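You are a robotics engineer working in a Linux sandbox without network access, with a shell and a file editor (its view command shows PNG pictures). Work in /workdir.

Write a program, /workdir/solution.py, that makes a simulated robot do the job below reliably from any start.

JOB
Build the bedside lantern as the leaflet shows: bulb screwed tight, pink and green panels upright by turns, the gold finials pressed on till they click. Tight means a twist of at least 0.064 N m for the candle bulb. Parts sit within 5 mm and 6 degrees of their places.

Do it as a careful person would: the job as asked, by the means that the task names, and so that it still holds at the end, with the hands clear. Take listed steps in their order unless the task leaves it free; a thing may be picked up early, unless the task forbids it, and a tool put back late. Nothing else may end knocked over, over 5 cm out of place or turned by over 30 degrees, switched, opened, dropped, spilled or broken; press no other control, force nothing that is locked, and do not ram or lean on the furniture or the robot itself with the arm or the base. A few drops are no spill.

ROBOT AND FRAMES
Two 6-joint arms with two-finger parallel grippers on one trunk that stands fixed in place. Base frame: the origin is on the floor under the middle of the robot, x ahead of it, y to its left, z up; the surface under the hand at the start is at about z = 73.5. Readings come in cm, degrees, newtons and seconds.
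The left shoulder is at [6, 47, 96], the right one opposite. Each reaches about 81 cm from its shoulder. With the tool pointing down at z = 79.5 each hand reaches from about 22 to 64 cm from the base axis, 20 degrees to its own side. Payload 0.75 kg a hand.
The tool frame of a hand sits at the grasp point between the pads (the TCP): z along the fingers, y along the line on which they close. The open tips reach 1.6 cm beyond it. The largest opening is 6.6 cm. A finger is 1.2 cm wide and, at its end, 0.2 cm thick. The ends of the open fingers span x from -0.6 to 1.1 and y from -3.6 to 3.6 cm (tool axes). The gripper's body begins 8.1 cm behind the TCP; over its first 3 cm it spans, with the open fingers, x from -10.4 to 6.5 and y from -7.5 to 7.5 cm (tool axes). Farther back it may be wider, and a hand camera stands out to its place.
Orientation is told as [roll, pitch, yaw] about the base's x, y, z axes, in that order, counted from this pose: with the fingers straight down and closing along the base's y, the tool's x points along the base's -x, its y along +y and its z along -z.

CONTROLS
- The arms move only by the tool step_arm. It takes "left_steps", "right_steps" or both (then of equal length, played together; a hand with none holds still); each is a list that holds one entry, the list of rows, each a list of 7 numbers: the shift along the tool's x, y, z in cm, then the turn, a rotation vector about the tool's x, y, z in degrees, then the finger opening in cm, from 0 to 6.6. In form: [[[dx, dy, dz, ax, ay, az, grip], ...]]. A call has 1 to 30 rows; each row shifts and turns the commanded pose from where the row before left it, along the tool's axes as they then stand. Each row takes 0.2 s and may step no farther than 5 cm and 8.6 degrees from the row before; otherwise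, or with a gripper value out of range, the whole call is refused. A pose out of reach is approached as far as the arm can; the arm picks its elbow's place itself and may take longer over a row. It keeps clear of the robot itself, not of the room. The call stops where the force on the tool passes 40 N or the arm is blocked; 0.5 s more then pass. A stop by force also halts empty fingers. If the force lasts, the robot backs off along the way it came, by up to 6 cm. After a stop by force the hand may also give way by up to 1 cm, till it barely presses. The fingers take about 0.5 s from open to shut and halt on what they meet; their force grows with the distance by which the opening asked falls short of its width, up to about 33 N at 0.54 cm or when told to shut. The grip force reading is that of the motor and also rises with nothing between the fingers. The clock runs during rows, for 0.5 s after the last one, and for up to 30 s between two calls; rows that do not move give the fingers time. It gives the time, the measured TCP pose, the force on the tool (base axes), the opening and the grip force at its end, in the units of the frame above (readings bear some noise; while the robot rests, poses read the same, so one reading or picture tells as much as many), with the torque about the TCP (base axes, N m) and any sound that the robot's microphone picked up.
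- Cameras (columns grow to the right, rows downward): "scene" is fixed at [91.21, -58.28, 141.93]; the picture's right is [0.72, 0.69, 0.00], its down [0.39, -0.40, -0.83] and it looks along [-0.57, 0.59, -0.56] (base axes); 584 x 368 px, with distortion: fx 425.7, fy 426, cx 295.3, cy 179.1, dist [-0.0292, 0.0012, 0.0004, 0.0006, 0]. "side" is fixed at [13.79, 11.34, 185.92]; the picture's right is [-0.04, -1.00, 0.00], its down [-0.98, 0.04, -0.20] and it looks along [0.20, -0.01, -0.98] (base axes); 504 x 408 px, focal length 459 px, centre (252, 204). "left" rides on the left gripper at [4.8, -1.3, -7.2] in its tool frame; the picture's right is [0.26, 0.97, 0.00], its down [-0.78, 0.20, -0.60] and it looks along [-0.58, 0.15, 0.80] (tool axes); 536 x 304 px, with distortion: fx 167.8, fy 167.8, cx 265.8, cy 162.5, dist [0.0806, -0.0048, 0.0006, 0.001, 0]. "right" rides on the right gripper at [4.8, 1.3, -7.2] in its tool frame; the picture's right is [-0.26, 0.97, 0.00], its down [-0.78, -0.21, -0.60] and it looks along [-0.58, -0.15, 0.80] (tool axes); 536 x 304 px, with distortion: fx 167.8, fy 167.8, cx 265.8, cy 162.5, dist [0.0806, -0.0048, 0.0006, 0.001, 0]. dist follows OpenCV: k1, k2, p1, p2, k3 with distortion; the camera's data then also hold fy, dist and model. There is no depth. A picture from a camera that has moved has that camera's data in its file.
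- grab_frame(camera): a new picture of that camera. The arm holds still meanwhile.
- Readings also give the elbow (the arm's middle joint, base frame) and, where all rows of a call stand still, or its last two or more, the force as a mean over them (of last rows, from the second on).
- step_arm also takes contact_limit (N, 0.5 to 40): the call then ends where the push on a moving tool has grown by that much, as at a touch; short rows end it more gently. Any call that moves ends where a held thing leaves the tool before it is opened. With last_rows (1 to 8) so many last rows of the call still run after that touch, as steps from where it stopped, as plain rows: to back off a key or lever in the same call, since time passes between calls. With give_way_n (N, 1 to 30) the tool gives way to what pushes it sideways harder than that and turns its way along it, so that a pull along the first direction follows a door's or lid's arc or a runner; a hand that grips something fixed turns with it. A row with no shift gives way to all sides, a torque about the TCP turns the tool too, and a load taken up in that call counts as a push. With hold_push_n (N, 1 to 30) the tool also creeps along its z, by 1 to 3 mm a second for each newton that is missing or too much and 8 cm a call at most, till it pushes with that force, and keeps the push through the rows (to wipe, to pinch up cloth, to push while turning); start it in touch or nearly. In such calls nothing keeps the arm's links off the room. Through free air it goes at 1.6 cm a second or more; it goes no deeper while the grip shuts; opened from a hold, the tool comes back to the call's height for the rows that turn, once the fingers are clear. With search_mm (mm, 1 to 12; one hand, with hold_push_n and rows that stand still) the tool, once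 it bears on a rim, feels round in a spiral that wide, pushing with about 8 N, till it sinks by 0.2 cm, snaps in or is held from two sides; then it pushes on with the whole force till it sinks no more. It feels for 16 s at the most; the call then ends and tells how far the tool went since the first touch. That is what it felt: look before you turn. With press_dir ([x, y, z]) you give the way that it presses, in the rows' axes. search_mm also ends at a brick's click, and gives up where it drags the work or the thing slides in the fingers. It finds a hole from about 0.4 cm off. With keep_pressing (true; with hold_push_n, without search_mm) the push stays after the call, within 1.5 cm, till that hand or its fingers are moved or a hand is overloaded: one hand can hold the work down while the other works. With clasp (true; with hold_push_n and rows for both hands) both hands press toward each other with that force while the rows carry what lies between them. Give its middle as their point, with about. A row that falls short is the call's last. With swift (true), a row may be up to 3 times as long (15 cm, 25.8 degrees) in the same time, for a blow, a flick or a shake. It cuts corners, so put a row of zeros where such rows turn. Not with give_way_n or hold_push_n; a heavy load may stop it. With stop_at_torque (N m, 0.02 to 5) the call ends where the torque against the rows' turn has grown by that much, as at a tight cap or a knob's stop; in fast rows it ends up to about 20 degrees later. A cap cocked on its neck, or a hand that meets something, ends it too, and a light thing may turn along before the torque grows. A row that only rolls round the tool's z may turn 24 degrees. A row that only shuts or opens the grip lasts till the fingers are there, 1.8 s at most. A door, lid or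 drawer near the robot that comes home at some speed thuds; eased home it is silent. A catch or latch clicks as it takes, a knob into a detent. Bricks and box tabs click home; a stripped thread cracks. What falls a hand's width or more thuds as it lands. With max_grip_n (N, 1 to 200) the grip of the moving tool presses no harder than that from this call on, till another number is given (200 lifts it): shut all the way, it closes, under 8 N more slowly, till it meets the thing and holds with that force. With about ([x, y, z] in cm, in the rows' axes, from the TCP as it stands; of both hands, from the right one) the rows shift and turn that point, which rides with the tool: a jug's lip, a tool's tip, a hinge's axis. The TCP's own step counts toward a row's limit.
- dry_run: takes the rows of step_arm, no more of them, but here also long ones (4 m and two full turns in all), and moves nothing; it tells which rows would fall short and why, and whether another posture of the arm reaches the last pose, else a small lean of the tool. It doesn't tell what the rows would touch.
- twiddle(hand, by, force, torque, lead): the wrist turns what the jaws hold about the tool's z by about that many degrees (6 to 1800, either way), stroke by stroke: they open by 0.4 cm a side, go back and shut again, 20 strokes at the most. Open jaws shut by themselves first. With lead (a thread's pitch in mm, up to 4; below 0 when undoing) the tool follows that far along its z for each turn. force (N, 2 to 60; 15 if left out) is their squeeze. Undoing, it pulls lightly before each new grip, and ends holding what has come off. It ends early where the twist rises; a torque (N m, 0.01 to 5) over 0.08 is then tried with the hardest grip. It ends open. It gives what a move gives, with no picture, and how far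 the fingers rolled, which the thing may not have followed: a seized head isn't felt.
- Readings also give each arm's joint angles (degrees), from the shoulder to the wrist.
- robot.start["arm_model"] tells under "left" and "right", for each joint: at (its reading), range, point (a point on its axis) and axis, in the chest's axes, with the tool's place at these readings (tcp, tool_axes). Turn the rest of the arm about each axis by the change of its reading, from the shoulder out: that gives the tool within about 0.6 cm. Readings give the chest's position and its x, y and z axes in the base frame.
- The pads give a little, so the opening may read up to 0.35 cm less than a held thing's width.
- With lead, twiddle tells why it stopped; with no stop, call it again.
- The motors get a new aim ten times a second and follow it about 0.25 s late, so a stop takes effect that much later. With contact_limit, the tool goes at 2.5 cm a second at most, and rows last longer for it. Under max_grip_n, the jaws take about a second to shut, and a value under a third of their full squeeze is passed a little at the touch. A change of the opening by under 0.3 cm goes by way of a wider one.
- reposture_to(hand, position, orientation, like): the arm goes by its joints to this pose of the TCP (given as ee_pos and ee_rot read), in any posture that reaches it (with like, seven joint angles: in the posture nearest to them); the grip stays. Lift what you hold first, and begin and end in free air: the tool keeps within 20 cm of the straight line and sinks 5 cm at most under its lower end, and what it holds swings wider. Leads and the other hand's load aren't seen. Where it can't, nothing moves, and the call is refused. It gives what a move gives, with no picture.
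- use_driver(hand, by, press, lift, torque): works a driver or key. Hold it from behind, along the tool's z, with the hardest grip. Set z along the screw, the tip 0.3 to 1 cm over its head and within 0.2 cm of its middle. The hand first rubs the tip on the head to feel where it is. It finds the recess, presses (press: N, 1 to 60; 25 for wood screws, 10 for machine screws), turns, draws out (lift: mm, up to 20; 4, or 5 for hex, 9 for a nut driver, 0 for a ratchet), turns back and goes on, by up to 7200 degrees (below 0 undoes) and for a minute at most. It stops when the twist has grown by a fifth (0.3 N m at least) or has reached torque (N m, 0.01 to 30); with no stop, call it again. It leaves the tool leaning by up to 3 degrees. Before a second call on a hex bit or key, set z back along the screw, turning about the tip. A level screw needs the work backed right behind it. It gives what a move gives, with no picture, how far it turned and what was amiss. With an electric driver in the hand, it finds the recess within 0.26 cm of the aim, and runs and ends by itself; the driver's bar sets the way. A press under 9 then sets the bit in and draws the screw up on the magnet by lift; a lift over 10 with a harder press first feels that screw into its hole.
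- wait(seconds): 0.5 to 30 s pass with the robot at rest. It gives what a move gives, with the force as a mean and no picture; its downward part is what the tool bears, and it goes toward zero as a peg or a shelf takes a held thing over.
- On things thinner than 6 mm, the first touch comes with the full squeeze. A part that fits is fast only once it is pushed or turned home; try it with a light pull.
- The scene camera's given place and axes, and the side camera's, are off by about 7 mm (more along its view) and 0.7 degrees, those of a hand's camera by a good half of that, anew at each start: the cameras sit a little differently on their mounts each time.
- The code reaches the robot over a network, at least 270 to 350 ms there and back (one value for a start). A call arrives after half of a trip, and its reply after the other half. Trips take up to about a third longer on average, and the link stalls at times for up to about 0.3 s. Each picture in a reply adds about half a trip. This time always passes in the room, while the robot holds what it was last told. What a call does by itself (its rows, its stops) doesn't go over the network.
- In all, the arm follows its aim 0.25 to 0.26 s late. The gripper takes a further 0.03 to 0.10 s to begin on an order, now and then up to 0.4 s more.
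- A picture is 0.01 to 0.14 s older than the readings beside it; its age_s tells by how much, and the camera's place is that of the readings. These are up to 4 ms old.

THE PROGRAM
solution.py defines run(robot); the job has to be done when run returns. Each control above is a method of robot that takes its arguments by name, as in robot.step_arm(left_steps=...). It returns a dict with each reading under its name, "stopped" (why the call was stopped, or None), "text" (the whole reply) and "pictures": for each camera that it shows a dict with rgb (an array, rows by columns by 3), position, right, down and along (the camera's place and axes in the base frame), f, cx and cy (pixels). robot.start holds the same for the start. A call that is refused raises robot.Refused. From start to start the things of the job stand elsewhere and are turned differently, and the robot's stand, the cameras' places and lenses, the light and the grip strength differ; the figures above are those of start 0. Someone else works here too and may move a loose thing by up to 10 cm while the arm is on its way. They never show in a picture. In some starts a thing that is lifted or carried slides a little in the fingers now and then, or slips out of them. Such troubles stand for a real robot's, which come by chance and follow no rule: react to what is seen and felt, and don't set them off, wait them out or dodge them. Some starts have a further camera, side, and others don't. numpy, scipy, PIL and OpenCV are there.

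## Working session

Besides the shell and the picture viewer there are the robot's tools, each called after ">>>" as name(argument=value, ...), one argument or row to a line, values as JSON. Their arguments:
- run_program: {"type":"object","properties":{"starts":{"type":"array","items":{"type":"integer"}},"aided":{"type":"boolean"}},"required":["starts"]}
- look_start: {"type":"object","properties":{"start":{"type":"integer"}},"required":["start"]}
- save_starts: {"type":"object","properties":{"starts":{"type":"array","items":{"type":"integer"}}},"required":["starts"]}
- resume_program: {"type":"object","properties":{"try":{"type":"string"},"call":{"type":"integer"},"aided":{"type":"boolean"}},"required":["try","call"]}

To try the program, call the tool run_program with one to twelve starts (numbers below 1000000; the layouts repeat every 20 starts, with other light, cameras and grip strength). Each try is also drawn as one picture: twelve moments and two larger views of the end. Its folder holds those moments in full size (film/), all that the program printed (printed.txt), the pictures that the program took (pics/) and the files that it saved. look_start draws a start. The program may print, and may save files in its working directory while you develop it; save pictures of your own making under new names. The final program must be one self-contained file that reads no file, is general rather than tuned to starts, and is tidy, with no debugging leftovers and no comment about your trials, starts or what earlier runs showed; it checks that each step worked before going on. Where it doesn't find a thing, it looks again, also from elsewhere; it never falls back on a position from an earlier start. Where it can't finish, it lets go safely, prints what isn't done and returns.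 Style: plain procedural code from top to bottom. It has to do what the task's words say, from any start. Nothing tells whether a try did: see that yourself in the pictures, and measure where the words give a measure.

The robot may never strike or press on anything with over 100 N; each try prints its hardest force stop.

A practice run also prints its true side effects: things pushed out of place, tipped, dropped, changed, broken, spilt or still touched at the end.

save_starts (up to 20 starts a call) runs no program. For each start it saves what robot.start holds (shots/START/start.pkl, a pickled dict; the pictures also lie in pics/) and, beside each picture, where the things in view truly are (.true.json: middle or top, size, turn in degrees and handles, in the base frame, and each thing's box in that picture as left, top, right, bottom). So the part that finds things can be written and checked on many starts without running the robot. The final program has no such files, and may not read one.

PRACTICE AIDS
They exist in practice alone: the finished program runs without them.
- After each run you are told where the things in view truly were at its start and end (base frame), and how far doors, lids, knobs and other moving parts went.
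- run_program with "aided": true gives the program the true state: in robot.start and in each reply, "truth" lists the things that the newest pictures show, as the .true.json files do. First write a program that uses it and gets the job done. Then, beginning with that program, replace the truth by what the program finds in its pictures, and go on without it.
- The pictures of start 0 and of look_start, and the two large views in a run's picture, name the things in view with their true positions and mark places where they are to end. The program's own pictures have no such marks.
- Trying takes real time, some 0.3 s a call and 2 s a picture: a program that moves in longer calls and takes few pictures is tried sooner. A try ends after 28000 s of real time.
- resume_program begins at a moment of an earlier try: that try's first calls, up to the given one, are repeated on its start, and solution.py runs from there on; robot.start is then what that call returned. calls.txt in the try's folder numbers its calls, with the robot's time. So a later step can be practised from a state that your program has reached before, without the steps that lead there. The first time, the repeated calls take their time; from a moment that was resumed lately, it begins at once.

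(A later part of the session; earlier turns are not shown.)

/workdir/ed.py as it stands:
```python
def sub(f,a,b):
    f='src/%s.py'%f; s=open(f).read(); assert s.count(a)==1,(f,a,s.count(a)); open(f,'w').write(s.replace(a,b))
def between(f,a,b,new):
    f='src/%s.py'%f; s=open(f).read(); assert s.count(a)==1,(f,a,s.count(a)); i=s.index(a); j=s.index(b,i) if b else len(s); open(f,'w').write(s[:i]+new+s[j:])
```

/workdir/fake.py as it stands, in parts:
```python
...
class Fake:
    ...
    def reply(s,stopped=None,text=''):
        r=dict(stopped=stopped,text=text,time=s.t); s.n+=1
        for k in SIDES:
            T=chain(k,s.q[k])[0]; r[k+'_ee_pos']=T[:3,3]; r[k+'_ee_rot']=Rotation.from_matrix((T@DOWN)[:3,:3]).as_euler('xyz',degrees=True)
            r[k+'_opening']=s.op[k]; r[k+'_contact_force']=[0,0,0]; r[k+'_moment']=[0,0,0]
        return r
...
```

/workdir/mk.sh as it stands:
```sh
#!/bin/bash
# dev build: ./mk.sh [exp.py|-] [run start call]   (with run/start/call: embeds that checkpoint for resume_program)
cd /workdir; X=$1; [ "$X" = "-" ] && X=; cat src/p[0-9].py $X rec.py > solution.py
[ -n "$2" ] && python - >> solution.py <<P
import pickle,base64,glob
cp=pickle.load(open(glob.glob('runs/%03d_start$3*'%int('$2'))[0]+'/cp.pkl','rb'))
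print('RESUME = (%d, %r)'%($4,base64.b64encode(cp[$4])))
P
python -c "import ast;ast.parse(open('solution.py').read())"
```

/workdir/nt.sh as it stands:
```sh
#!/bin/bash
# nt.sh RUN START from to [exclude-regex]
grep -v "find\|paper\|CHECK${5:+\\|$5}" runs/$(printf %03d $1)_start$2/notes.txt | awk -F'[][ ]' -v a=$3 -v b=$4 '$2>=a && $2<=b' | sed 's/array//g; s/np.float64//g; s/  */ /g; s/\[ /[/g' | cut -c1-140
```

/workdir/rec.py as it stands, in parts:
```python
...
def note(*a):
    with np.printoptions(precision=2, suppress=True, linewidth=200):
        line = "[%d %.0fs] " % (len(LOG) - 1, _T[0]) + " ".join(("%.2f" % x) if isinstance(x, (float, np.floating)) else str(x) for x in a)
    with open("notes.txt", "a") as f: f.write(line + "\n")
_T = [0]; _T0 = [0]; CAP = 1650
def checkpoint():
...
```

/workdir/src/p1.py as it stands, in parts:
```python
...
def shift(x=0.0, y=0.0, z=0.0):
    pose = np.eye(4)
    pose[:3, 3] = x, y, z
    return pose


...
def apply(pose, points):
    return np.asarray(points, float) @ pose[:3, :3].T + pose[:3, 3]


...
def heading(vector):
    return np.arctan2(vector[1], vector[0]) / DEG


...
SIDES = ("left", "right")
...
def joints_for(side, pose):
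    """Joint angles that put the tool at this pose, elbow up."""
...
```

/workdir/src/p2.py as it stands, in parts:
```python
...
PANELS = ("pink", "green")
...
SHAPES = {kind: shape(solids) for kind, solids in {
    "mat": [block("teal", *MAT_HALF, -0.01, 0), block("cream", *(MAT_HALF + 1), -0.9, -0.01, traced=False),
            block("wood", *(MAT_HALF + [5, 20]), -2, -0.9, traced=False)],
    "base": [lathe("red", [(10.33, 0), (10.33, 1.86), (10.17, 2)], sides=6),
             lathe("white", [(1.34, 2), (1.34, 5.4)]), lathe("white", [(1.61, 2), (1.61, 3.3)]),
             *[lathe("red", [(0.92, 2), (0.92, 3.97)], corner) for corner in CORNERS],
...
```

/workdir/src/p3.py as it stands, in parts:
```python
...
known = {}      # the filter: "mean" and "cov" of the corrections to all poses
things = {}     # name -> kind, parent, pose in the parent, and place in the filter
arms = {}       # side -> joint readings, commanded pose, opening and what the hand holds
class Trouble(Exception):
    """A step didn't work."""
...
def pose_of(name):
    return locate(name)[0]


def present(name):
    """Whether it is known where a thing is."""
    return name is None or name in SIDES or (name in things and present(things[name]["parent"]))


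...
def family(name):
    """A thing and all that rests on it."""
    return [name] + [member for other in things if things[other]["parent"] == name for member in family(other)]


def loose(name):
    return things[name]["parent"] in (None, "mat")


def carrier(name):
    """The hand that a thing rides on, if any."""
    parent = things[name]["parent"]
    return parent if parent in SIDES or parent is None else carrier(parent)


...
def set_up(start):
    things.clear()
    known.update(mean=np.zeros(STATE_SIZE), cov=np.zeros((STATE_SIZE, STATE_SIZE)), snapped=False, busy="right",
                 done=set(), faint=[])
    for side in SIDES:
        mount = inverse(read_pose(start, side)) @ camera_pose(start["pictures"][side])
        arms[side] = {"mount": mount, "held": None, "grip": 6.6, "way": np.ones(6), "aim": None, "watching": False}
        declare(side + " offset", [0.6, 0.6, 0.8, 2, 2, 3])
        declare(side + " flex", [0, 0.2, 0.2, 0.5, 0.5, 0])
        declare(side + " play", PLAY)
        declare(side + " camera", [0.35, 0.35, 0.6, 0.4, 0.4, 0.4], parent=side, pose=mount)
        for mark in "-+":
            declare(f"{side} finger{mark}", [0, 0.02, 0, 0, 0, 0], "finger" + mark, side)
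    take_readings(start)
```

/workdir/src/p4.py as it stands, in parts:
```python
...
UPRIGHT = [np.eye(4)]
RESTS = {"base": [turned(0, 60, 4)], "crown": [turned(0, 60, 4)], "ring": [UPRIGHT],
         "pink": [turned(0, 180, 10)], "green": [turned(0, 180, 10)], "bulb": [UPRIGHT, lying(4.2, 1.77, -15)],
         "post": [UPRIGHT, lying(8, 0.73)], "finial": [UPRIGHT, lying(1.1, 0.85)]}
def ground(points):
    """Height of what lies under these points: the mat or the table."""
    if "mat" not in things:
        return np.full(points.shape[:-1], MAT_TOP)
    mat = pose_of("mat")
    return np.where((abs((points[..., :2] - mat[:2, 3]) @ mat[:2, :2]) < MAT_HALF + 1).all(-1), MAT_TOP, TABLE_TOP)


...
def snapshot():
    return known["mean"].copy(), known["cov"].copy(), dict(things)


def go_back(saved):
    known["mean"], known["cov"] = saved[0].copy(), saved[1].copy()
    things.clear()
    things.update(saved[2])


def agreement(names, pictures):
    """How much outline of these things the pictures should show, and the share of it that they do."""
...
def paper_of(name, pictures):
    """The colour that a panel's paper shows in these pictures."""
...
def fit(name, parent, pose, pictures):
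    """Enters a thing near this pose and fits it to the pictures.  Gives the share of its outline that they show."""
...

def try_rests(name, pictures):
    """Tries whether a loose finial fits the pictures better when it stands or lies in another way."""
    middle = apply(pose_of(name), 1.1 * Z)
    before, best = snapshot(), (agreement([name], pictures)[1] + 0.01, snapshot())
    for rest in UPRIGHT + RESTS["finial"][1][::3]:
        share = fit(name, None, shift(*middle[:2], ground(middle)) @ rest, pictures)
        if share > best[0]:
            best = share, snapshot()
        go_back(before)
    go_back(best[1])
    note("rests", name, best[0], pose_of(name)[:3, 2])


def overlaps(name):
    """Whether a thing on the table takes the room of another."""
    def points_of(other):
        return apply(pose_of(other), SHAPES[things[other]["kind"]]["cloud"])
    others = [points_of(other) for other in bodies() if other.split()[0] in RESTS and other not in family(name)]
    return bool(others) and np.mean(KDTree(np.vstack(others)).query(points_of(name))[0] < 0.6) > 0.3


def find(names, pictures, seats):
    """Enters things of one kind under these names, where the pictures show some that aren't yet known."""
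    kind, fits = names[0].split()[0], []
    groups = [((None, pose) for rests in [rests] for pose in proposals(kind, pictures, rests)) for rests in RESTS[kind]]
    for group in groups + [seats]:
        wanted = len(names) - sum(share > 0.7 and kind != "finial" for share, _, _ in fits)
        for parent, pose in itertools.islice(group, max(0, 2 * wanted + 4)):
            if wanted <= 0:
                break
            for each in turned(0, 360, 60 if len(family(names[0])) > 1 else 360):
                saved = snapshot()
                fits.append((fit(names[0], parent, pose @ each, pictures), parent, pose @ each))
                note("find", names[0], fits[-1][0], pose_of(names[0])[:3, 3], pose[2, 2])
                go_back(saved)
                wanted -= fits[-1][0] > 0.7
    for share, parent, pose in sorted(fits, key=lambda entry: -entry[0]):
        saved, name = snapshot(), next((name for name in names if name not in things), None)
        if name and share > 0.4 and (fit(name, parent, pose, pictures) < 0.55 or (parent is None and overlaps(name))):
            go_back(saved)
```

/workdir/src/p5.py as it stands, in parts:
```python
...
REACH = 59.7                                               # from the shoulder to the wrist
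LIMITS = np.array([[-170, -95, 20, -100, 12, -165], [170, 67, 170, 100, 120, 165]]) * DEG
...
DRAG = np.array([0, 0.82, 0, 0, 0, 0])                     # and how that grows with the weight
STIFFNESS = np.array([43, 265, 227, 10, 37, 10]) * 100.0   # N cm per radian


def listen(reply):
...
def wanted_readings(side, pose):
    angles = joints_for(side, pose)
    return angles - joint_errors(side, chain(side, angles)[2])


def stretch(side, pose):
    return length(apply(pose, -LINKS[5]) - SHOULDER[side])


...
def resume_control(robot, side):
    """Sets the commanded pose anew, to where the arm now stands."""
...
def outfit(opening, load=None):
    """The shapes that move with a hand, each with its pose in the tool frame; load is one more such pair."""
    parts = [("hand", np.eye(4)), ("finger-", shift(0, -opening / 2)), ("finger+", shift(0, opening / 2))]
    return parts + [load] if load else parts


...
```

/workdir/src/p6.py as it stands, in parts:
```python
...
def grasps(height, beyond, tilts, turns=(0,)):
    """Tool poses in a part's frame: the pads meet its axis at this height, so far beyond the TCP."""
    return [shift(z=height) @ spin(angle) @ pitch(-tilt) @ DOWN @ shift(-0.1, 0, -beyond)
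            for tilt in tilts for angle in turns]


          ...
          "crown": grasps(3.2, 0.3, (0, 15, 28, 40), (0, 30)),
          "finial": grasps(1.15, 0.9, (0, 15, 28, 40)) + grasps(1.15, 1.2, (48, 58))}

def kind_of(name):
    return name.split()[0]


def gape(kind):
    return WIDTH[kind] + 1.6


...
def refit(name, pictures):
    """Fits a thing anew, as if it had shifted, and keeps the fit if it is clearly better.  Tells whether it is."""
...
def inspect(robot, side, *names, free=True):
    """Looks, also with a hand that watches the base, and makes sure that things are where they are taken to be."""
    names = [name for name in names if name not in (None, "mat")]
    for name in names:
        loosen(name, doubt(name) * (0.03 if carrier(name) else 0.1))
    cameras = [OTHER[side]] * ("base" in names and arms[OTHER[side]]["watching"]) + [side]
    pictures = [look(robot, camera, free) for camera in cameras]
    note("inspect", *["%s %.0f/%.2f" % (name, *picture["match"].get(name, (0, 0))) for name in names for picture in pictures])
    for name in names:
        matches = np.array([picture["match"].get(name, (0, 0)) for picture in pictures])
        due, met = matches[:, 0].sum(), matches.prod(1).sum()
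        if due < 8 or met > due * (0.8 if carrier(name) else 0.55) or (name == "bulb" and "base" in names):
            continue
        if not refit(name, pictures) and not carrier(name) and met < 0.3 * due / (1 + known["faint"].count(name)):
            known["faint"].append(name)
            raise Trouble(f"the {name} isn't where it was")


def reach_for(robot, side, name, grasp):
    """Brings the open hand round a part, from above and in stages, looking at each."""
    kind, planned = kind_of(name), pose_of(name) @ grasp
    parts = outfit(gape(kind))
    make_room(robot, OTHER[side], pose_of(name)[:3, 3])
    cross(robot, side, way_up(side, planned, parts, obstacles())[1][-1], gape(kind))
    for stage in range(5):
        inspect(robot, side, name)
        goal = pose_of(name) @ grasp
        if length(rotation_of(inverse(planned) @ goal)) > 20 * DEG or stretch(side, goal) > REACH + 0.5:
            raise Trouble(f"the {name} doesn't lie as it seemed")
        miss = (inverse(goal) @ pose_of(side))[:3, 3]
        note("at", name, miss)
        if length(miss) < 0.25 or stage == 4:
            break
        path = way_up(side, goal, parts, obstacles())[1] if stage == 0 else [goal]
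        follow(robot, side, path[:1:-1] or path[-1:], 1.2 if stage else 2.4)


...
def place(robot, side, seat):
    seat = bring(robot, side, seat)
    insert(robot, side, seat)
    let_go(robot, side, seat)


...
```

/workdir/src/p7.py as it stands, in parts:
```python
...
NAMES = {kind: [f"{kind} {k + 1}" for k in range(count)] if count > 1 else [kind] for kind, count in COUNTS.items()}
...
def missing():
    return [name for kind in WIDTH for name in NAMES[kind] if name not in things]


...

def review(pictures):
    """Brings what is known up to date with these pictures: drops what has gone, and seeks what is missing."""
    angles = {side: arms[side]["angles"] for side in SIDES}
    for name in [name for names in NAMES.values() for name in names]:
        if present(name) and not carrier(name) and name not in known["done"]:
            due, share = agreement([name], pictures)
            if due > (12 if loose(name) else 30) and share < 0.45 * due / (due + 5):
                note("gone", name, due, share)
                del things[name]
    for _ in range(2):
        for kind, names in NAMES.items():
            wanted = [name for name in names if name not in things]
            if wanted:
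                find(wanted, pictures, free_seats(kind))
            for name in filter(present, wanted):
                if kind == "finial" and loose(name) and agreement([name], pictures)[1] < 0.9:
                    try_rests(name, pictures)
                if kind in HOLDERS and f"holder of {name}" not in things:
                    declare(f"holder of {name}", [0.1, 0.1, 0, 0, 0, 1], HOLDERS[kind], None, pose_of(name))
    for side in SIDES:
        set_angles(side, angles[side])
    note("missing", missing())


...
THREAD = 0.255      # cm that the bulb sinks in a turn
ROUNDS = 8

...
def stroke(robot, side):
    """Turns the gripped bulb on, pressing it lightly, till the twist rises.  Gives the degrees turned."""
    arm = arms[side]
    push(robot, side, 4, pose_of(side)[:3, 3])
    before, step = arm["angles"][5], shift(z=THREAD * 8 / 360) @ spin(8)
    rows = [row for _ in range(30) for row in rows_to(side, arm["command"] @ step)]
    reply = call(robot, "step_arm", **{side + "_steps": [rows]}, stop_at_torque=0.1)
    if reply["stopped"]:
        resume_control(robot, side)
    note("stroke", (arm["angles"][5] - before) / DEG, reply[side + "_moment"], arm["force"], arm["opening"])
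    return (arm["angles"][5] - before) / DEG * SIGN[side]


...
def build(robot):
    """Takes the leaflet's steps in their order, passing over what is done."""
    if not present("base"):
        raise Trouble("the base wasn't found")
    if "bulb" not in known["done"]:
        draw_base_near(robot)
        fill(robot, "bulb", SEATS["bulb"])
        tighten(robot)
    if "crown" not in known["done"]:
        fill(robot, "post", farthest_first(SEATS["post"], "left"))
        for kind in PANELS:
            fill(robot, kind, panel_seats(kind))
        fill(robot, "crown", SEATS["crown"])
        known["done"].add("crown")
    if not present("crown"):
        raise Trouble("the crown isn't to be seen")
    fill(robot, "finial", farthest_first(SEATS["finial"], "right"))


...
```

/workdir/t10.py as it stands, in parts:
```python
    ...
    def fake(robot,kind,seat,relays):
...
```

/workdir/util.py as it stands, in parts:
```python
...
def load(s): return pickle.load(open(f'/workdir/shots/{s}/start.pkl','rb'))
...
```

```bash
cd /workdir && cat cpk.py; cat fake.py; cat > fl.py <<'P'
from dev import *
import zlib
for f in sorted(glob.glob('runs/01[346]_start*/cp.pkl')):
    cp=pickle.load(open(f,'rb'))
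    if not cp: continue
    kn,th,ar=pickle.loads(zlib.decompress(cp[min(cp)])); things.clear(); things.update(th); arms.update(ar); known.update(kn)
    s=int(f.split('start')[1].split('/')[0])
    print(s%20,s,' | '.join('%.1f %.1f%s'%(*pose_of(n)[:2,3],'' if pose_of(n)[2,2]>.9 else ' L%.0f'%heading(pose_of(n)[:3,2])) for n in NAMES['finial'] if present(n)),' mat',pose_of('mat')[:2,3],'%.0f'%heading(pose_of('mat')[:3,0]))
P
python fl.py | sort -n
```

```text
from dev import *
import zlib
def resume(r,s,c):
    cp=pickle.load(open(glob.glob('runs/%03d_start%d*'%(r,s))[0]+'/cp.pkl','rb'))
    c=max(k for k in cp if k<=c)
    kn,th,ar=pickle.loads(zlib.decompress(cp[c])); things.clear(); things.update(th); arms.update(ar); known.update(kn); return c
def show(kind=''):
    for n in bodies():
        if n.startswith(kind) and 'finger' not in n: P=pose_of(n); print(n,things[n]['parent'],P[:3,3],'z',P[:3,2],'head %.0f'%heading(P[:3,0]))
if __name__=='__main__':
    print(resume(*map(int,sys.argv[1:4]))); show(sys.argv[4] if len(sys.argv)>4 else '')
# kinematic dry run of the whole job on a layout's truth
from dev import *
import dev
class Fake:
    class Refused(Exception): pass
    def __init__(s,n):
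        s.start=load(n); s.q={k:joints_for(k,read_pose(s.start,k)) for k in SIDES}; s.cmd={k:read_pose(s.start,k) for k in SIDES}; s.op={k:6.6 for k in SIDES}; s.t=0; s.turned=0; s.n=0; s.room=2
    def reply(s,stopped=None,text=''):
        r=dict(stopped=stopped,text=text,time=s.t); s.n+=1
        for k in SIDES:
            T=chain(k,s.q[k])[0]; r[k+'_ee_pos']=T[:3,3]; r[k+'_ee_rot']=Rotation.from_matrix((T@DOWN)[:3,:3]).as_euler('xyz',degrees=True)
            r[k+'_opening']=s.op[k]; r[k+'_contact_force']=[0,0,0]; r[k+'_moment']=[0,0,0]
        return r
    def settle(s,k):
        c=joints_for(k,s.cmd[k]); L=chain(k,c)[2]; c=c+SAG*L*DEG; F=(FRICTION+DRAG*abs(L))*DEG; s.q[k]=np.clip(s.q[k],c-F,c+F)
    def step_arm(s,**kw):
        k='left' if 'left_steps' in kw else 'right'; text=''; stopped=None
        rows=kw[k+'_steps'][0]; assert len(rows)<=30; s.t+=1+.2*len(rows)
        for r in rows:
            assert length(np.array(r[:3]))<=5 and length(np.array(r[3:6]))<=8.6
            s.cmd[k]=s.cmd[k]@shift(*r[:3])@turn(np.array(r[3:6])*DEG)
            if len(rows)>1: s.settle(k)
            if stretch(k,s.cmd[k])>60.55: text='out of reach'
            q=joints_for(k,s.cmd[k])
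            if (q<LIMITS[0]-3*DEG).any() or (q>LIMITS[1]+3*DEG).any(): print('   limit',k,q/DEG,s.cmd[k][:3,3],[f.name for f in __import__('traceback').extract_stack()[1:-3]])
            if 'stop_at_torque' in kw:
                s.turned+=8
                if s.turned>1080: stopped='torque'; break
            if r[6]==0 and s.op[k]>0 and not arms[k]['held']:
                T=chain(k,s.q[k])[0]; n=min([n for n in bodies() if kind_of(n) in WIDTH],key=lambda n:min(length((pose_of(n)@g)[:3,3]-T[:3,3]) for g in GRASPS[kind_of(n)])); s.op[k]=WIDTH[kind_of(n)]-.1
            elif r[6]>0: s.op[k]=r[6]
            if arms[k]['held'] and 'finial' in arms[k]['held'] and len(rows)==1: text='heard: snap'
            if len(rows)>6 and 'stop_at_torque' not in kw:
                T=chain(k,s.q[k])[0]; c=clearance(k,T,outfit(s.op[k]),s.cloud())
                if c<0.0: print('   touch',k,'%.2f'%c,T[:3,3],arms[k]['held'])
        return s.reply(stopped,text)
    def cloud(s):
        if getattr(s,'cn',None)!=s.n: s.cn=s.n; s.c=obstacles()
        return s.c
    def reposture_to(s,hand,position,orientation,like):
        s.cmd[hand]=read_pose({hand+'_ee_pos':position,hand+'_ee_rot':orientation},hand); s.settle(hand); return s.reply()
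def fake_look(robot,side,free=True):
    arms[side]['aim']=None; robot.t+=.5; return {'match':{}}
dev.look=fake_look
dev.review=lambda p:None
def setup(n):
    robot=Fake(n); set_up(robot.start); find_mat(robot); M=pose_of('mat'); c={}
    for t in truth(n):
        k=KIND[t['name']]; c[k]=c.get(k,0)+1; name=NAMES[k][c[k]-1]; P=shift(*t['centre'][:2],MAT_TOP)@spin(t['yaw'])
        if k!='finial': declare(name,[0]*6,k,None,P)
        if k in HOLDERS: declare('holder of '+name,[0]*6,HOLDERS[k],None,P)
    B=pose_of('base')[:3,3]; b=apply(M,[9,-11,0])
    declare('bulb',[0]*6,'bulb',None,shift(*b)); declare('ring',[0]*6,'ring',None,M@shift(14,-5))
    for k,(x,y) in enumerate([(3.5,-38.5),(-7.5,-35.5),(-7.4,-44.7),(-18,-50.6),(-13,-35.6),(1.2,-44.7)]):
        declare(f'finial {k+1}',[0]*6,'finial',None,M@shift(x,y)@shift(z=float(ground(apply(M,[x,y,0])))-MAT_TOP)@(lying(1.1,.85)[18] if (k==5 and n in(0,7,10,11)) or (k==2 and n==7) else np.eye(4)))
    for k in SIDES: resume_control(robot,k)
    return robot
if __name__=='__main__':
  for n in map(int,sys.argv[1:]):
    robot=setup(n); plans=[]; t=time.time()
    dev.note=lambda *a: plans.append('%s%s%s%.0f/%.1f'%((a[2] or '-')[0].upper(),(a[3] or '--')[:2],a[4][:1].upper(),a[5] or 0,a[1])) if a[0]=='plan' else None
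    print(n,'base',pose_of('base')[:2,3],[round(length(pose_of('base')[:2,3]-SHOULDER[k][:2])) for k in SIDES])
    try: survey(robot,0); survey(robot,1); build(robot); wind_up(robot); print(not_done())
    except Trouble as e: print('   TROUBLE',e)
    print('   ',' '.join(plans),'| %.0f s %d calls cpu %.0f'%(robot.t,robot.n,time.time()-t),flush=True)
0 40 37.8 -26.2 | 32.3 -26.4 | 48.8 -28.9 | 27.3 -41.7 | 42.2 -37.4 L82  mat [44.34  9.37] 1
0 40 37.8 -26.2 | 48.9 -28.9 | 38.1 -34.3 | 32.3 -26.3 | 27.5 -41.5 | 42.3 -36.1  mat [44.41  9.4 ] 1
0 60 37.7 -26.2 | 48.8 -28.9 | 38.0 -34.3 | 32.2 -26.3 | 27.2 -41.6 | 42.2 -37.4 L83  mat [44.3   9.44] 1
1 41 36.1 -35.8 | 45.5 -38.1 | 36.1 -30.8 | 32.5 -31.4 | 43.9 -33.2 | 35.4 -47.7  mat [43.92  4.56] -1
2 42 34.8 -34.8 | 45.8 -32.8 | 36.1 -30.5 | 32.3 -29.5 | 30.6 -35.5 | 44.0 -29.1  mat [43.46  4.93] 0
3 43 41.0 -43.7 | 34.6 -35.4 | 30.3 -42.6 | 46.9 -48.2 | 29.1 -35.4 | 44.7 -38.6  mat [41.99 -0.  ] 0
3 43 47.0 -48.3 | 44.7 -38.6 | 30.3 -42.6 | 29.1 -35.4 | 34.6 -35.4 | 41.0 -43.7  mat [41.96  0.03] 0
3 63 40.9 -43.7 | 44.6 -38.6 | 46.9 -48.3 | 30.2 -42.6 | 34.5 -35.4 | 29.0 -35.4  mat [41.93 -0.02] 0
4 44 34.9 -35.9 | 44.4 -35.3 | 33.0 -49.9 | 47.3 -39.7 | 29.4 -35.9  mat [42.71 -0.61] -1
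4 64 37.3 -43.2 | 33.2 -49.9 | 35.2 -35.8 | 29.6 -35.8 | 44.5 -35.3 | 47.5 -39.5  mat [42.89 -0.42] -0
5 45 42.9 -34.4 | 47.6 -38.0 | 52.8 -46.8 | 30.2 -43.0 | 29.7 -35.5 | 23.9 -45.7  mat [42.55 -0.01] 0
6 46 43.2 -40.8 | 40.4 -35.5 | 45.8 -52.2 | 37.6 -47.5 | 32.0 -37.2 | 28.9 -51.6  mat [44.41  0.76] -0
6 66 43.2 -40.8 | 40.3 -35.5 | 45.7 -52.2 | 31.9 -37.3 | 37.6 -47.5 | 28.9 -51.6  mat [44.39  0.76] -0
7 47 34.8 -36.3 | 46.8 -34.0 | 30.8 -39.6 | 29.3 -36.2 | 43.4 -45.0 L-87 | 38.1 -45.8 L-92  mat [42.71 -0.94] -1
7 47 34.9 -36.3 | 46.9 -34.0 | 30.8 -39.7 | 29.3 -36.2 | 43.4 -45.6 | 38.0 -46.5  mat [42.74 -0.96] -1
7 67 46.9 -34.0 | 34.9 -36.3 | 30.8 -39.7 | 29.3 -36.2 | 43.4 -45.0 L-87 | 38.1 -45.9 L-93  mat [42.73 -0.97] -1
8 48 45.4 -42.2 | 53.5 -52.4 | 45.8 -54.7 | 36.2 -39.8 | 36.2 -44.8 | 51.8 -40.7  mat [49.02 -4.29] 0
8 48 53.5 -52.3 | 36.2 -39.8 | 51.8 -40.7 | 36.2 -44.8 | 45.5 -42.2 | 45.8 -54.6  mat [49.06 -4.27] 0
10 50 38.7 -27.1 | 45.8 -25.5 | 29.4 -25.5 | 30.1 -38.5 | 35.3 -39.2 | 32.2 -34.4 L-66  mat [42.32  9.9 ] -0
10 50 38.8 -27.1 | 45.8 -25.5 | 30.0 -38.5 | 29.3 -25.5 | 35.3 -39.3 | 32.7 -36.3 L89  mat [42.32  9.91] -0
10 70 38.8 -27.2 | 45.9 -25.5 | 30.1 -38.6 | 35.4 -39.3 | 29.4 -25.5 | 32.8 -34.5 L-93  mat [42.35  9.91] 0
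11 51 36.8 -45.7 | 27.4 -37.9 | 23.9 -40.7 | 40.4 -38.4 | 23.9 -35.7 | 32.2 -46.6 L86  mat [37.06 -0.26] -0
11 71 27.4 -37.8 | 40.4 -38.3 | 23.9 -40.7 | 23.9 -35.6 | 36.8 -45.7 | 32.3 -44.7 L-96  mat [37.05 -0.26] -0
12 52 43.2 -37.8 | 32.9 -30.6 | 30.2 -26.4 | 35.7 -45.0 | 47.3 -30.9 | 25.7 -44.8  mat [43.03  5.19] -1
12 52 43.2 -37.8 | 32.9 -30.6 | 35.7 -45.1 | 47.3 -30.9 | 30.2 -26.5 | 25.6 -45.1  mat [43.03  5.16] -1
18 58 40.2 -35.4 | 34.7 -35.4 | 46.1 -41.1 | 42.9 -51.1 | 29.2 -35.4 | 23.2 -41.9  mat [42.22 -0.05] -0
18 58 42.9 -51.1 | 34.7 -35.4 | 40.2 -35.4 | 46.1 -41.1 | 29.2 -35.4 | 23.1 -41.9  mat [42.21 -0.03] -0
```

```bash
cd /workdir && for s in 40 42 43 44 45 46 47 48 50 51 52 58; do grep -E " gone " runs/014_start$s*/notes.txt | cut -c1-100 | sed "s/^/$s /" | head -8; done; ./nt.sh 14 51 770 2000 | grep -vE "^\[[0-9]+ [0-9]+s\] (lower|hover|at|press)" | tail -50 | cut -c1-220
```

```text
40 [887 1582s] gone pink 2 82.19 0.42
40 [895 1619s] gone pink 3 41.75 0.35
42 [743 1387s] gone pink 2 30.12 0.32
42 [743 1387s] gone pink 3 148.24 0.43
42 [771 1438s] gone pink 2 184.50 0.19
46 [591 1037s] gone green 2 115.08 0.32
51 [538 940s] gone green 2 119.78 0.33
51 [576 1002s] gone pink 1 40.23 0.29
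51 [657 1149s] gone finial 5 47.06 0.00
51 [746 1301s] gone pink 1 42.40 0.38
52 [689 1186s] gone finial 1 41.57 0.37
```

```bash
cd /workdir && ./nt.sh 14 51 530 548 | cut -c1-250 | head -40; echo; ./nt.sh 14 51 570 580 | cut -c1-250 | head -30; echo;  ./nt.sh 14 58 336 352 | cut -c1-250 | head -30; cat runs/014_start51*/printed.txt; cat sv.py
```

```text
[538 940s] gone green 2 119.78 0.33
[538 940s] missing []
[538 940s] sits [('green 2', ([-0. , 0.01, 0.02]), (2.81742914498776)), ('green 1', ([-0.01, 0.08, 0.04]), (0.12003543149197653)), ('green 3
[538 940s] plan 0.31 right crown 0.00
[540 947s] inspect crown 254/0.91
[540 947s] at crown [-0.02 0.1 -20.92]
[542 950s] inspect crown 296/0.94
[542 950s] at crown [-0.11 -0.25 -3.1 ]
[544 953s] inspect crown 260/0.95
[544 953s] at crown [0.01 -0.04 0.11]
[545 955s] opening 1.96
[547 957s] inspect crown 244/0.95
[547 957s] held [0.03 0. -0. -0.25 -0.35 0.05]

[576 1002s] gone pink 1 40.23 0.29
[576 1002s] missing ['pink 1']
[576 1002s] sits [('crown', ([0.01, 0. , -0.03]), (0.014870295221230737))]
[576 1002s] plan 2.13 right finial 4 48.00
[578 1013s] inspect finial 4 0/0.00
[578 1013s] at finial 4 [-16.57 -0.01 -15.09]
[580 1017s] inspect finial 4 24/0.98
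[580 1017s] at finial 4 [-2.13 0.35 -2.02]

[337 579s] inspect pink 3 37/0.57 pink 3 0/0.00 base 57/0.95 base 81/0.93
[337 579s] placed pink 3 [0.01 -0.01 0.02] 1.40
[337 579s] plan 1.80 right pink 3 0.00
[340 589s] inspect pink 3 15/0.10
[340 589s] again pink 3 0.06 0.16 [-0.07 0.03 -0.04 1.53 0.74 -0.75]
[340 589s] TROUBLE the pink 3 isn't where it was
[348 601s] missing []
[348 601s] plan 1.44 right pink 3 0.00
[350 607s] inspect pink 3 15/0.00
[350 607s] again pink 3 0.00 0.19 [-0.13 0.07 -0.06 1.59 1. -0.64]
[350 607s] TROUBLE the pink 3 isn't where it was
Trouble: the finial 5 isn't where it was.
Trouble: the finial 6 doesn't lie as it seemed.
Not done: pink.
from dev import *
import dev
# sv.py run start : replay the first survey with the current code, print finials
def replay(r,s,verbose=False):
    L=rlog(r,s); set_up(L[0]['out'])
    class R: start=L[0]['out']
    dev.note=print if verbose else (lambda *a:None)
    find_mat(R); P=[]
    for i,l in enumerate(L[1:],1):
        if l['name']=='grab_frame':
            p=rpic(L,i); loosen(p['camera']+' offset',[.02]*6); learn_from(p); P.append(p)
            if len(P)==13: break
        else: take_readings(l['out'])
    review(P); return L,P,i
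if __name__=='__main__':
  for s in map(int,sys.argv[2:]):
    t=time.time(); L,P,i=replay(int(sys.argv[1]),s); print(s,'missing',missing(),'%.0fs'%(time.time()-t))
    for n in NAMES['finial']:
        if n in things: T=pose_of(n); print('  ',n,T[:3,3],T[:3,2],'%.0f %.2f'%agreement([n],P))
```

```bash
cd /workdir && cat fr2.py; ls runs | tail -12; ls -la runs/016_start60*/ | head; grep -h "sits" runs/014_start{43,47,50}*/notes.txt | cut -c1-420 | sed 's/array//g; s/np.float64//g' | head -20
```

```text
from dev import *
def scores(name,pics):
    middle=apply(pose_of(name),1.1*Z); before=snapshot(); out=[]
    for rest in UPRIGHT+RESTS['finial'][1][::3]:
        sh=fit(name,None,shift(*middle[:2],ground(middle))@rest,pics); out.append((sh,pose_of(name)[:3,2])); go_back(before)
    st=out[0][0]; m=max([s for s,a in out if a[1]<-.7]); p=max([s for s,a in out if a[1]>.7]); o=max([0]+[s for s,a in out[1:] if abs(a[1])<=.7])
    return 'up %.2f -y %.2f +y %.2f x %.2f'%(st,m,p,o)
for s,n,I in ((60,6,70),(67,5,73),(67,6,85),(70,6,70),(71,6,57),(71,5,45),(63,3,45),(63,1,33),(66,5,57),(60,5,58)):
    L=rlog(16,s); S=[i for i in shots(L) if i<=31 and list(L[i]['snaps'])[0]=='right']
    r=[]
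    for idx in (S,[I],[I+2],[I,I+2,I+4,I+6]):
        pics=[rpic(L,i) for i in idx]; jump(L,I-4 if I>40 and False else I); known['cov']=known['cov']*0.2
        r.append(scores(f'finial {n}',pics))
    print(s,n,' | '.join(r))
014_start50
014_start51
014_start52
014_start58
015_start42
016_start60
016_start63
016_start64
016_start66
016_start67
016_start70
016_start71
total 11092
drwxr-xr-x  4 agent agent    4096 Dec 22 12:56 .
drwxr-xr-x 64 agent agent    4096 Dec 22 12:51 ..
-rw-r--r--  1 agent agent    1639 Jan  1  1970 calls.txt
-rw-r--r--  1 agent agent  615464 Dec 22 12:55 cp.pkl
drwxr-xr-x  2 agent agent    4096 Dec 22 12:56 film
-rw-r--r--  1 agent agent 1438770 Jan  1  1970 film.png
-rw-r--r--  1 agent agent 9176652 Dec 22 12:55 log.pkl
-rw-r--r--  1 agent agent    5884 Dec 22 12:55 notes.txt
drwxr-xr-x  2 agent agent    4096 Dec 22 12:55 pics
[60 118s] sits [('bulb', ([ 0.  , -0.02, -0.1 ]), (0.32269544102941655))]
[299 518s] sits [('post 4', ([-0.07,  0.02, -0.03]), (0.4349027082296417)), ('post 1', ([-0.07, -0.  , -0.03]), (0.23003893767217795)), ('post 2', ([ 0.  ,  0.01, -0.02]), (0.22895395747291777)), ('post 3', ([-0.  , -0.  , -0.01]), (0.22691138236332808)), ('post 5', ([0.07, 0.03, 0.01]), (0.10304293076360016)), ('post 6', ([ 0.01, -0.  , 
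[473 844s] sits [('pink 3', ([ 0.  ,  0.05, -0.04]), (0.26995806816250106)), ('pink 1', ([-0.03,  0.05,  0.01]), (0.33850017477361477)), ('pink 2', ([-0.01, -0.01,  0.05]), (0.4085149749567347))]
[598 1071s] sits [('green 1', ([-0.03,  0.12,  0.03]), (0.11993502033048692)), ('green 2', ([ 0.05, -0.01,  0.17]), (0.35934607160664844)), ('green 3', ([0.03, 0.05, 0.02]), (0.2129831552672637))]
[636 1132s] sits [('crown', ([ 0.05, -0.04,  0.02]), (0.25292981754434535))]
[813 1448s] sits [('finial 1', ([-0.06,  0.  ,  0.03]), (0.8553204216841991)), ('finial 2', ([-0.08,  0.02,  0.05]), (0.11215883699535151)), ('finial 5', ([-0.03, -0.02,  0.01]), (0.6271440877385942)), ('finial 4', ([-0.03,  0.08,  0.07]), (1.738508442637924)), ('finial 3', ([ 0.04, -0.06,  0.1 ]), (2.1281186116573827)), ('finial 6', ([-0
[60 123s] sits [('bulb', ([ 0.01,  0.01, -0.2 ]), (0.6473877429820841))]
[303 543s] sits [('post 6', ([-0.03, -0.01, -0.06]), (0.2432259948035903)), ('post 1', ([-0.01, -0.01, -0.03]), (0.28054425288316986)), ('post 2', ([-0.01,  0.  , -0.04]), (0.16146128508857133)), ('post 3', ([ 0.03,  0.01, -0.04]), (0.21381890841942905)), ('post 4', ([ 0.07, -0.01, -0.02]), (0.1321845398984401)), ('post 5', ([-0.02, -0.03
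[456 824s] sits [('pink 3', ([ 0.08,  0.05, -0.06]), (0.25009309840179494)), ('pink 1', ([-0.07,  0.04,  0.02]), (0.1561095087616688)), ('pink 2', ([0.01, 0.  , 0.08]), (0.30498539186147433))]
[557 997s] sits [('green 1', ([-0.02,  0.09,  0.05]), (0.15381187667084825)), ('green 2', ([ 0.03, -0.04,  0.18]), (0.25940996278910605)), ('green 3', ([0.01, 0.04, 0.01]), (0.06769890374443346))]
[595 1056s] sits [('crown', ([0.05, 0.  , 0.03]), (0.11673924624123976))]
[743 1303s] sits [('finial 6', ([-0.07, -0.07,  0.03]), (0.5072305064250919)), ('finial 5', ([-0.06,  0.01,  0.04]), (1.419534548850053)), ('finial 1', ([-0.  , -0.06,  0.06]), (1.0506779553725847)), ('finial 2', ([ 0.  , -0.02,  0.1 ]), (0.19921485944556833)), ('finial 3', ([ 0.04, -0.08,  0.16]), (2.229853098564327)), ('finial 4', ([0.0
[60 112s] sits [('bulb', ([ 0.  , -0.01, -0.1 ]), (0.3682059619606838))]
[297 491s] sits [('post 1', ([-0.02,  0.02, -0.07]), (0.2713194026717244)), ('post 2', ([-0.02, -0.01, -0.04]), (0.13164696565559322)), ('post 3', ([-0.01,  0.02, -0.01]), (0.174298236476868)), ('post 4', ([ 0.01,  0.01, -0.02]), (0.31190429095143185)), ('post 5', ([ 0.06, -0.02, -0.05]), (0.05030507006985477)), ('post 6', ([ 0.01, -0.03,
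[421 702s] sits [('pink 1', ([-0.12, -0.01,  0.01]), (0.6015016812450236)), ('pink 3', ([-0.05,  0.03, -0.02]), (0.16127143927149923)), ('pink 2', ([-0.03, -0.02,  0.1 ]), (0.10371680531318894))]
[527 877s] sits [('green 2', ([0.01, 0.08, 0.04]), (0.13216908867053398)), ('green 1', ([ 0.09, -0.01,  0.15]), (0.42447294086853704)), ('green 3', ([-0.01,  0.01, -0.02]), (2.1646844545124524))]
[565 934s] sits [('crown', ([0.02, 0.05, 0.03]), (0.12742125427260936))]
[730 1227s] sits [('finial 1', ([-0.06,  0.  ,  0.05]), (0.3044723829545837)), ('finial 2', ([-0.05, -0.  ,  0.05]), (0.5017391390239767)), ('finial 4', ([-0.03, -0.03,  0.02]), (1.3081090433095675)), ('finial 5', ([-0.06, -0.  ,  0.03]), (0.22676600386869222)), ('finial 3', ([-0.04, -0.01,  0.05]), (0.8552805008468074)), ('finial 6', ([-
```

```bash
cd /workdir && cat ed.py && python - <<'P'
from ed import *
sub('p5','''STIFFNESS = np.array([43, 265, 227, 10, 37, 10]) * 100.0   # N cm per radian
''','''STIFFNESS = np.array([43, 265, 227, 10, 37, 10]) * 100.0   # N cm per radian
TRUNK_FRONT, TRUNK_TOP = 18.5, 90                          # the hands stay out of the room behind and below these
''')
sub('p5','''    angles = joints_for(side, pose)
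    return stretch(side, pose) <= REACH + 0.01 and (angles > LIMITS[0]).all() and (angles < LIMITS[1]).all()
''','''    angles, hand = joints_for(side, pose), apply(pose, SHAPES["hand"]["cloud"])
    return (stretch(side, pose) <= REACH + 0.01 and (angles > LIMITS[0]).all() and (angles < LIMITS[1]).all()
            and not ((hand[:, 0] < TRUNK_FRONT + known["berth"]) & (hand[:, 2] < TRUNK_TOP)).any())
''')
sub('p5','''            resume_control(robot, side)
            raise Trouble(f"the {side} arm was stopped''','''            known["berth"] += 0.7 * ("robot's body" in reply["text"])
            resume_control(robot, side)
            raise Trouble(f"the {side} arm was stopped''')
sub('p3','''done=set(), faint=[])''','''done=set(), faint=[], berth=0.0)''')
sub('p6','''"finial": grasps(1.15, 0.9, (0, 15, 28, 40)) + grasps''','''"finial": grasps(1.15, 0.9, (0, 15, 28, 40, -15, -28)) + grasps''')
between('p4','def try_rests','def overlaps','''def try_rests(name, pictures, margin):
    """Tries whether a loose finial fits the pictures better, by this margin, when it stands or lies in another way."""
    middle, share = apply(pose_of(name), 1.1 * Z), agreement([name], pictures)[1]
    if share > 0.75 and pose_of(name)[2, 2] > 0.9:
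        return
    before, best = snapshot(), (share + margin, snapshot())
    for rest in UPRIGHT + RESTS["finial"][1][::3]:
        other = fit(name, None, shift(*middle[:2], ground(middle)) @ rest, pictures)
        if other > best[0]:
            best = other, snapshot()
        go_back(before)
    go_back(best[1])
    note("rests", name, share, best[0], pose_of(name)[:3, 2])


''')
sub('p4','''        if name and share > 0.4 and (fit(name, parent, pose, pictures) < 0.55 or (parent is None and overlaps(name))):
            go_back(saved)''','''        if name and share > 0.4 and (fit(name, parent, pose, pictures) < least or (parent is None and overlaps(name))):
            go_back(saved)''')
sub('p4','''    kind, fits = names[0].split()[0], []
''','''    kind, fits = names[0].split()[0], []
    least = 0.6 if kind == "finial" else 0.55
''')
P
grep -n "def between" -A8 ed.py; sed -n '/^def try_rests/,/^def find/p' src/p4.py
```

```text
def sub(f,a,b):
    f='src/%s.py'%f; s=open(f).read(); assert s.count(a)==1,(f,a,s.count(a)); open(f,'w').write(s.replace(a,b))
def between(f,a,b,new):
    f='src/%s.py'%f; s=open(f).read(); assert s.count(a)==1,(f,a,s.count(a)); i=s.index(a); j=s.index(b,i) if b else len(s); open(f,'w').write(s[:i]+new+s[j:])
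3:def between(f,a,b,new):
4-    f='src/%s.py'%f; s=open(f).read(); assert s.count(a)==1,(f,a,s.count(a)); i=s.index(a); j=s.index(b,i) if b else len(s); open(f,'w').write(s[:i]+new+s[j:])
def try_rests(name, pictures, margin):
    """Tries whether a loose finial fits the pictures better, by this margin, when it stands or lies in another way."""
    middle, share = apply(pose_of(name), 1.1 * Z), agreement([name], pictures)[1]
    if share > 0.75 and pose_of(name)[2, 2] > 0.9:
        return
    before, best = snapshot(), (share + margin, snapshot())
    for rest in UPRIGHT + RESTS["finial"][1][::3]:
        other = fit(name, None, shift(*middle[:2], ground(middle)) @ rest, pictures)
        if other > best[0]:
            best = other, snapshot()
        go_back(before)
    go_back(best[1])
    note("rests", name, share, best[0], pose_of(name)[:3, 2])


def overlaps(name):
    """Whether a thing on the table takes the room of another."""
    def points_of(other):
        return apply(pose_of(other), SHAPES[things[other]["kind"]]["cloud"])
    others = [points_of(other) for other in bodies() if other.split()[0] in RESTS and other not in family(name)]
    return bool(others) and np.mean(KDTree(np.vstack(others)).query(points_of(name))[0] < 0.6) > 0.3


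def find(names, pictures, seats):
```

```bash
cd /workdir && python - <<'P'
from ed import *
sub('p4','''    if share > 0.75 and pose_of(name)[2, 2] > 0.9:
        return
    before, best = snapshot(), (share + margin, snapshot())
    for rest in UPRIGHT + RESTS["finial"][1][::3]:''','''    standing = pose_of(name)[2, 2] > 0.9
    if standing and share > 0.75:
        return
    before, best = snapshot(), (share + margin, snapshot())
    for rest in ([] if standing else UPRIGHT) + RESTS["finial"][1][::3]:''')
sub('p6','''        if due < 8 or met > due * (0.8 if carrier(name) else 0.55) or (name == "bulb" and "base" in names):
            continue
        if not refit(name, pictures) and not carrier(name) and met < 0.3 * due / (1 + known["faint"].count(name)):
            known["faint"].append(name)
            raise Trouble(f"the {name} isn't where it was")
''','''        if due < 8 or met > due * (0.8 if carrier(name) else 0.55) or (name == "bulb" and "base" in names):
            continue
        if refit(name, pictures) or carrier(name) or (due < 30 and not loose(name)):
            continue
        if met < 0.3 * due / (1 + known["faint"].count(name)):
            known["faint"].append(name)
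            raise Trouble(f"the {name} isn't where it was")
    return pictures
''')
sub('p6','''    kind, planned = kind_of(name), pose_of(name) @ grasp
    parts = outfit(gape(kind))
''','''    kind, planned, pictures = kind_of(name), pose_of(name) @ grasp, []
    parts = outfit(gape(kind))
''')
sub('p6','''        inspect(robot, side, name)
        goal = pose_of(name) @ grasp
''','''        pictures += inspect(robot, side, name)
        if kind == "finial" and loose(name) and stage == 1:
            try_rests(name, pictures, 0.06)
        goal = pose_of(name) @ grasp
''')
between('p7','def review(pictures):','    for _ in range(2):','''def has_gone(name, pictures):
    """Whether these pictures show that a thing is no longer at or near its place."""
    due, share = agreement([name], pictures)
    if due < (12 if loose(name) else 30) or share > 0.45 * due / (due + 5) or refit(name, pictures):
        return False
    note("poor", name, due, share)
    if loose(name):
        return True
    return paper_of(name, pictures) != kind_of(name) if kind_of(name) in PANELS else share < 0.3


def review(pictures):
    """Brings what is known up to date with these pictures: drops what has gone, and seeks what is missing."""
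    angles = {side: arms[side]["angles"] for side in SIDES}
    for name in [name for names in NAMES.values() for name in names]:
        if present(name) and not carrier(name) and name not in known["done"] and has_gone(name, pictures):
            note("gone", name)
            del things[name]
''')
sub('p7','''                if kind == "finial" and loose(name) and agreement([name], pictures)[1] < 0.9:
                    try_rests(name, pictures)
''','''                if kind == "finial" and loose(name):
                    try_rests(name, pictures, 0.01)
''')
sub('p7','''        known["done"].add("crown")
''','''        known["done"].update(family("base")[1:])
''')
sub('p7','ROUNDS = 8','ROUNDS = 12')
P
sed -i 's/CAP = 1650/CAP = 2100/' rec.py; sed -i 's/^def fake_look(robot,side,free=True):/def fake_look(robot,side,free=True):/; s/^dev.review=lambda p:None/dev.review=lambda p:None; dev.try_rests=lambda *a:None/' fake.py
python - <<'P'
s=open('/workdir/fake.py').read()
s=s.replace("[(3.5,-38.5),(-7.5,-35.5),(-7.4,-44.7),(-18,-50.6),(-13,-35.6),(1.2,-44.7)]","[(3.5,-38.5),(-7.5,-35.5),(-7.4,-44.7),(22.5-M[0,3],-45.6),(-13,-35.6),(1.2,-44.7)]")
open('/workdir/fake.py','w').write(s)
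P
(python fake.py 5 18 > o1.txt 2>&1 &) ; python fake.py 12 11 > o2.txt 2>&1; sleep 20; cat o1.txt o2.txt
```

```text
5 base [37.5  0. ] [57, 57]
[]
    Rbu15/0.1 Lpo30/0.5 Lpo20/0.6 Lpo10/0.1 Lpo10/0.1 Lpo0/0.1 Lpo0/0.1 LpiR0/4.1 Rpi0/1.3 Lpi0/0.7 Lpi0/0.8 Lgr20/1.3 Lgr20/1.2 Lgr0/0.9 Rcr15/0.4 Rfi28/1.3 Rfi28/1.3 Rfi15/1.1 Rfi28/1.0 Rfi0/0.8 Rfi0/0.9 | 1224 s 431 calls cpu 27
18 base [39.6 -0.1] [58, 58]
[]
    Rbu15/0.1 Lpo30/0.6 Rpo30/0.6 Lpo20/0.2 Lpo10/0.1 Lpo0/0.1 Lpo0/0.1 Lpi28/1.8 Lpi20/1.1 Lpi0/0.9 LgrR0/4.1 Rgr10/1.3 Lgr10/0.9 Lgr0/0.8 Rcr15/0.5 Rfi28/1.4 Rfi28/1.6 Rfi28/1.0 Rfi15/1.3 Rfi0/0.8 Rfi15/0.9 | 1246 s 435 calls cpu 22
12 base [38.   5.3] [53, 61]
[]
    Rbu15/0.2 Lpo20/0.2 Lpo20/0.2 Lpo0/0.1 Lpo0/0.1 Lpo0/0.1 Lpo0/0.1 LpiR0/4.2 Rpi20/1.4 Lpi0/0.8 Lpi0/0.8 Lgr10/1.0 Lgr10/1.0 Lgr0/1.0 Rcr28/1.0 Rfi48/1.7 Rfi48/1.8 Rfi28/1.4 Rfi28/1.1 Rfi15/1.2 Rfi0/1.1 | 1235 s 432 calls cpu 25
11 base [32.5  0. ] [54, 54]
[]
    Rbu0/0.0 Lpo20/0.2 Lpo20/0.2 Lpo0/0.2 Lpo0/0.2 Lpo0/0.1 Lpo0/0.1 LpiR0/4.1 Rpi0/1.3 Lpi0/0.7 Lpi0/0.7 Lgr10/1.0 Lgr10/1.0 Lgr0/0.9 Rcr0/0.5 Rfi28/1.1 Rfi28/1.2 Rfi28/0.9 Rfi15/1.1 Rfi28/2.1 Rfi48/2.4 | 1225 s 432 calls cpu 30
```

```bash
cd /workdir && ./mk.sh - && rm -rf src_v6 && cp -r src src_v6
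```

```text
(no output)
```

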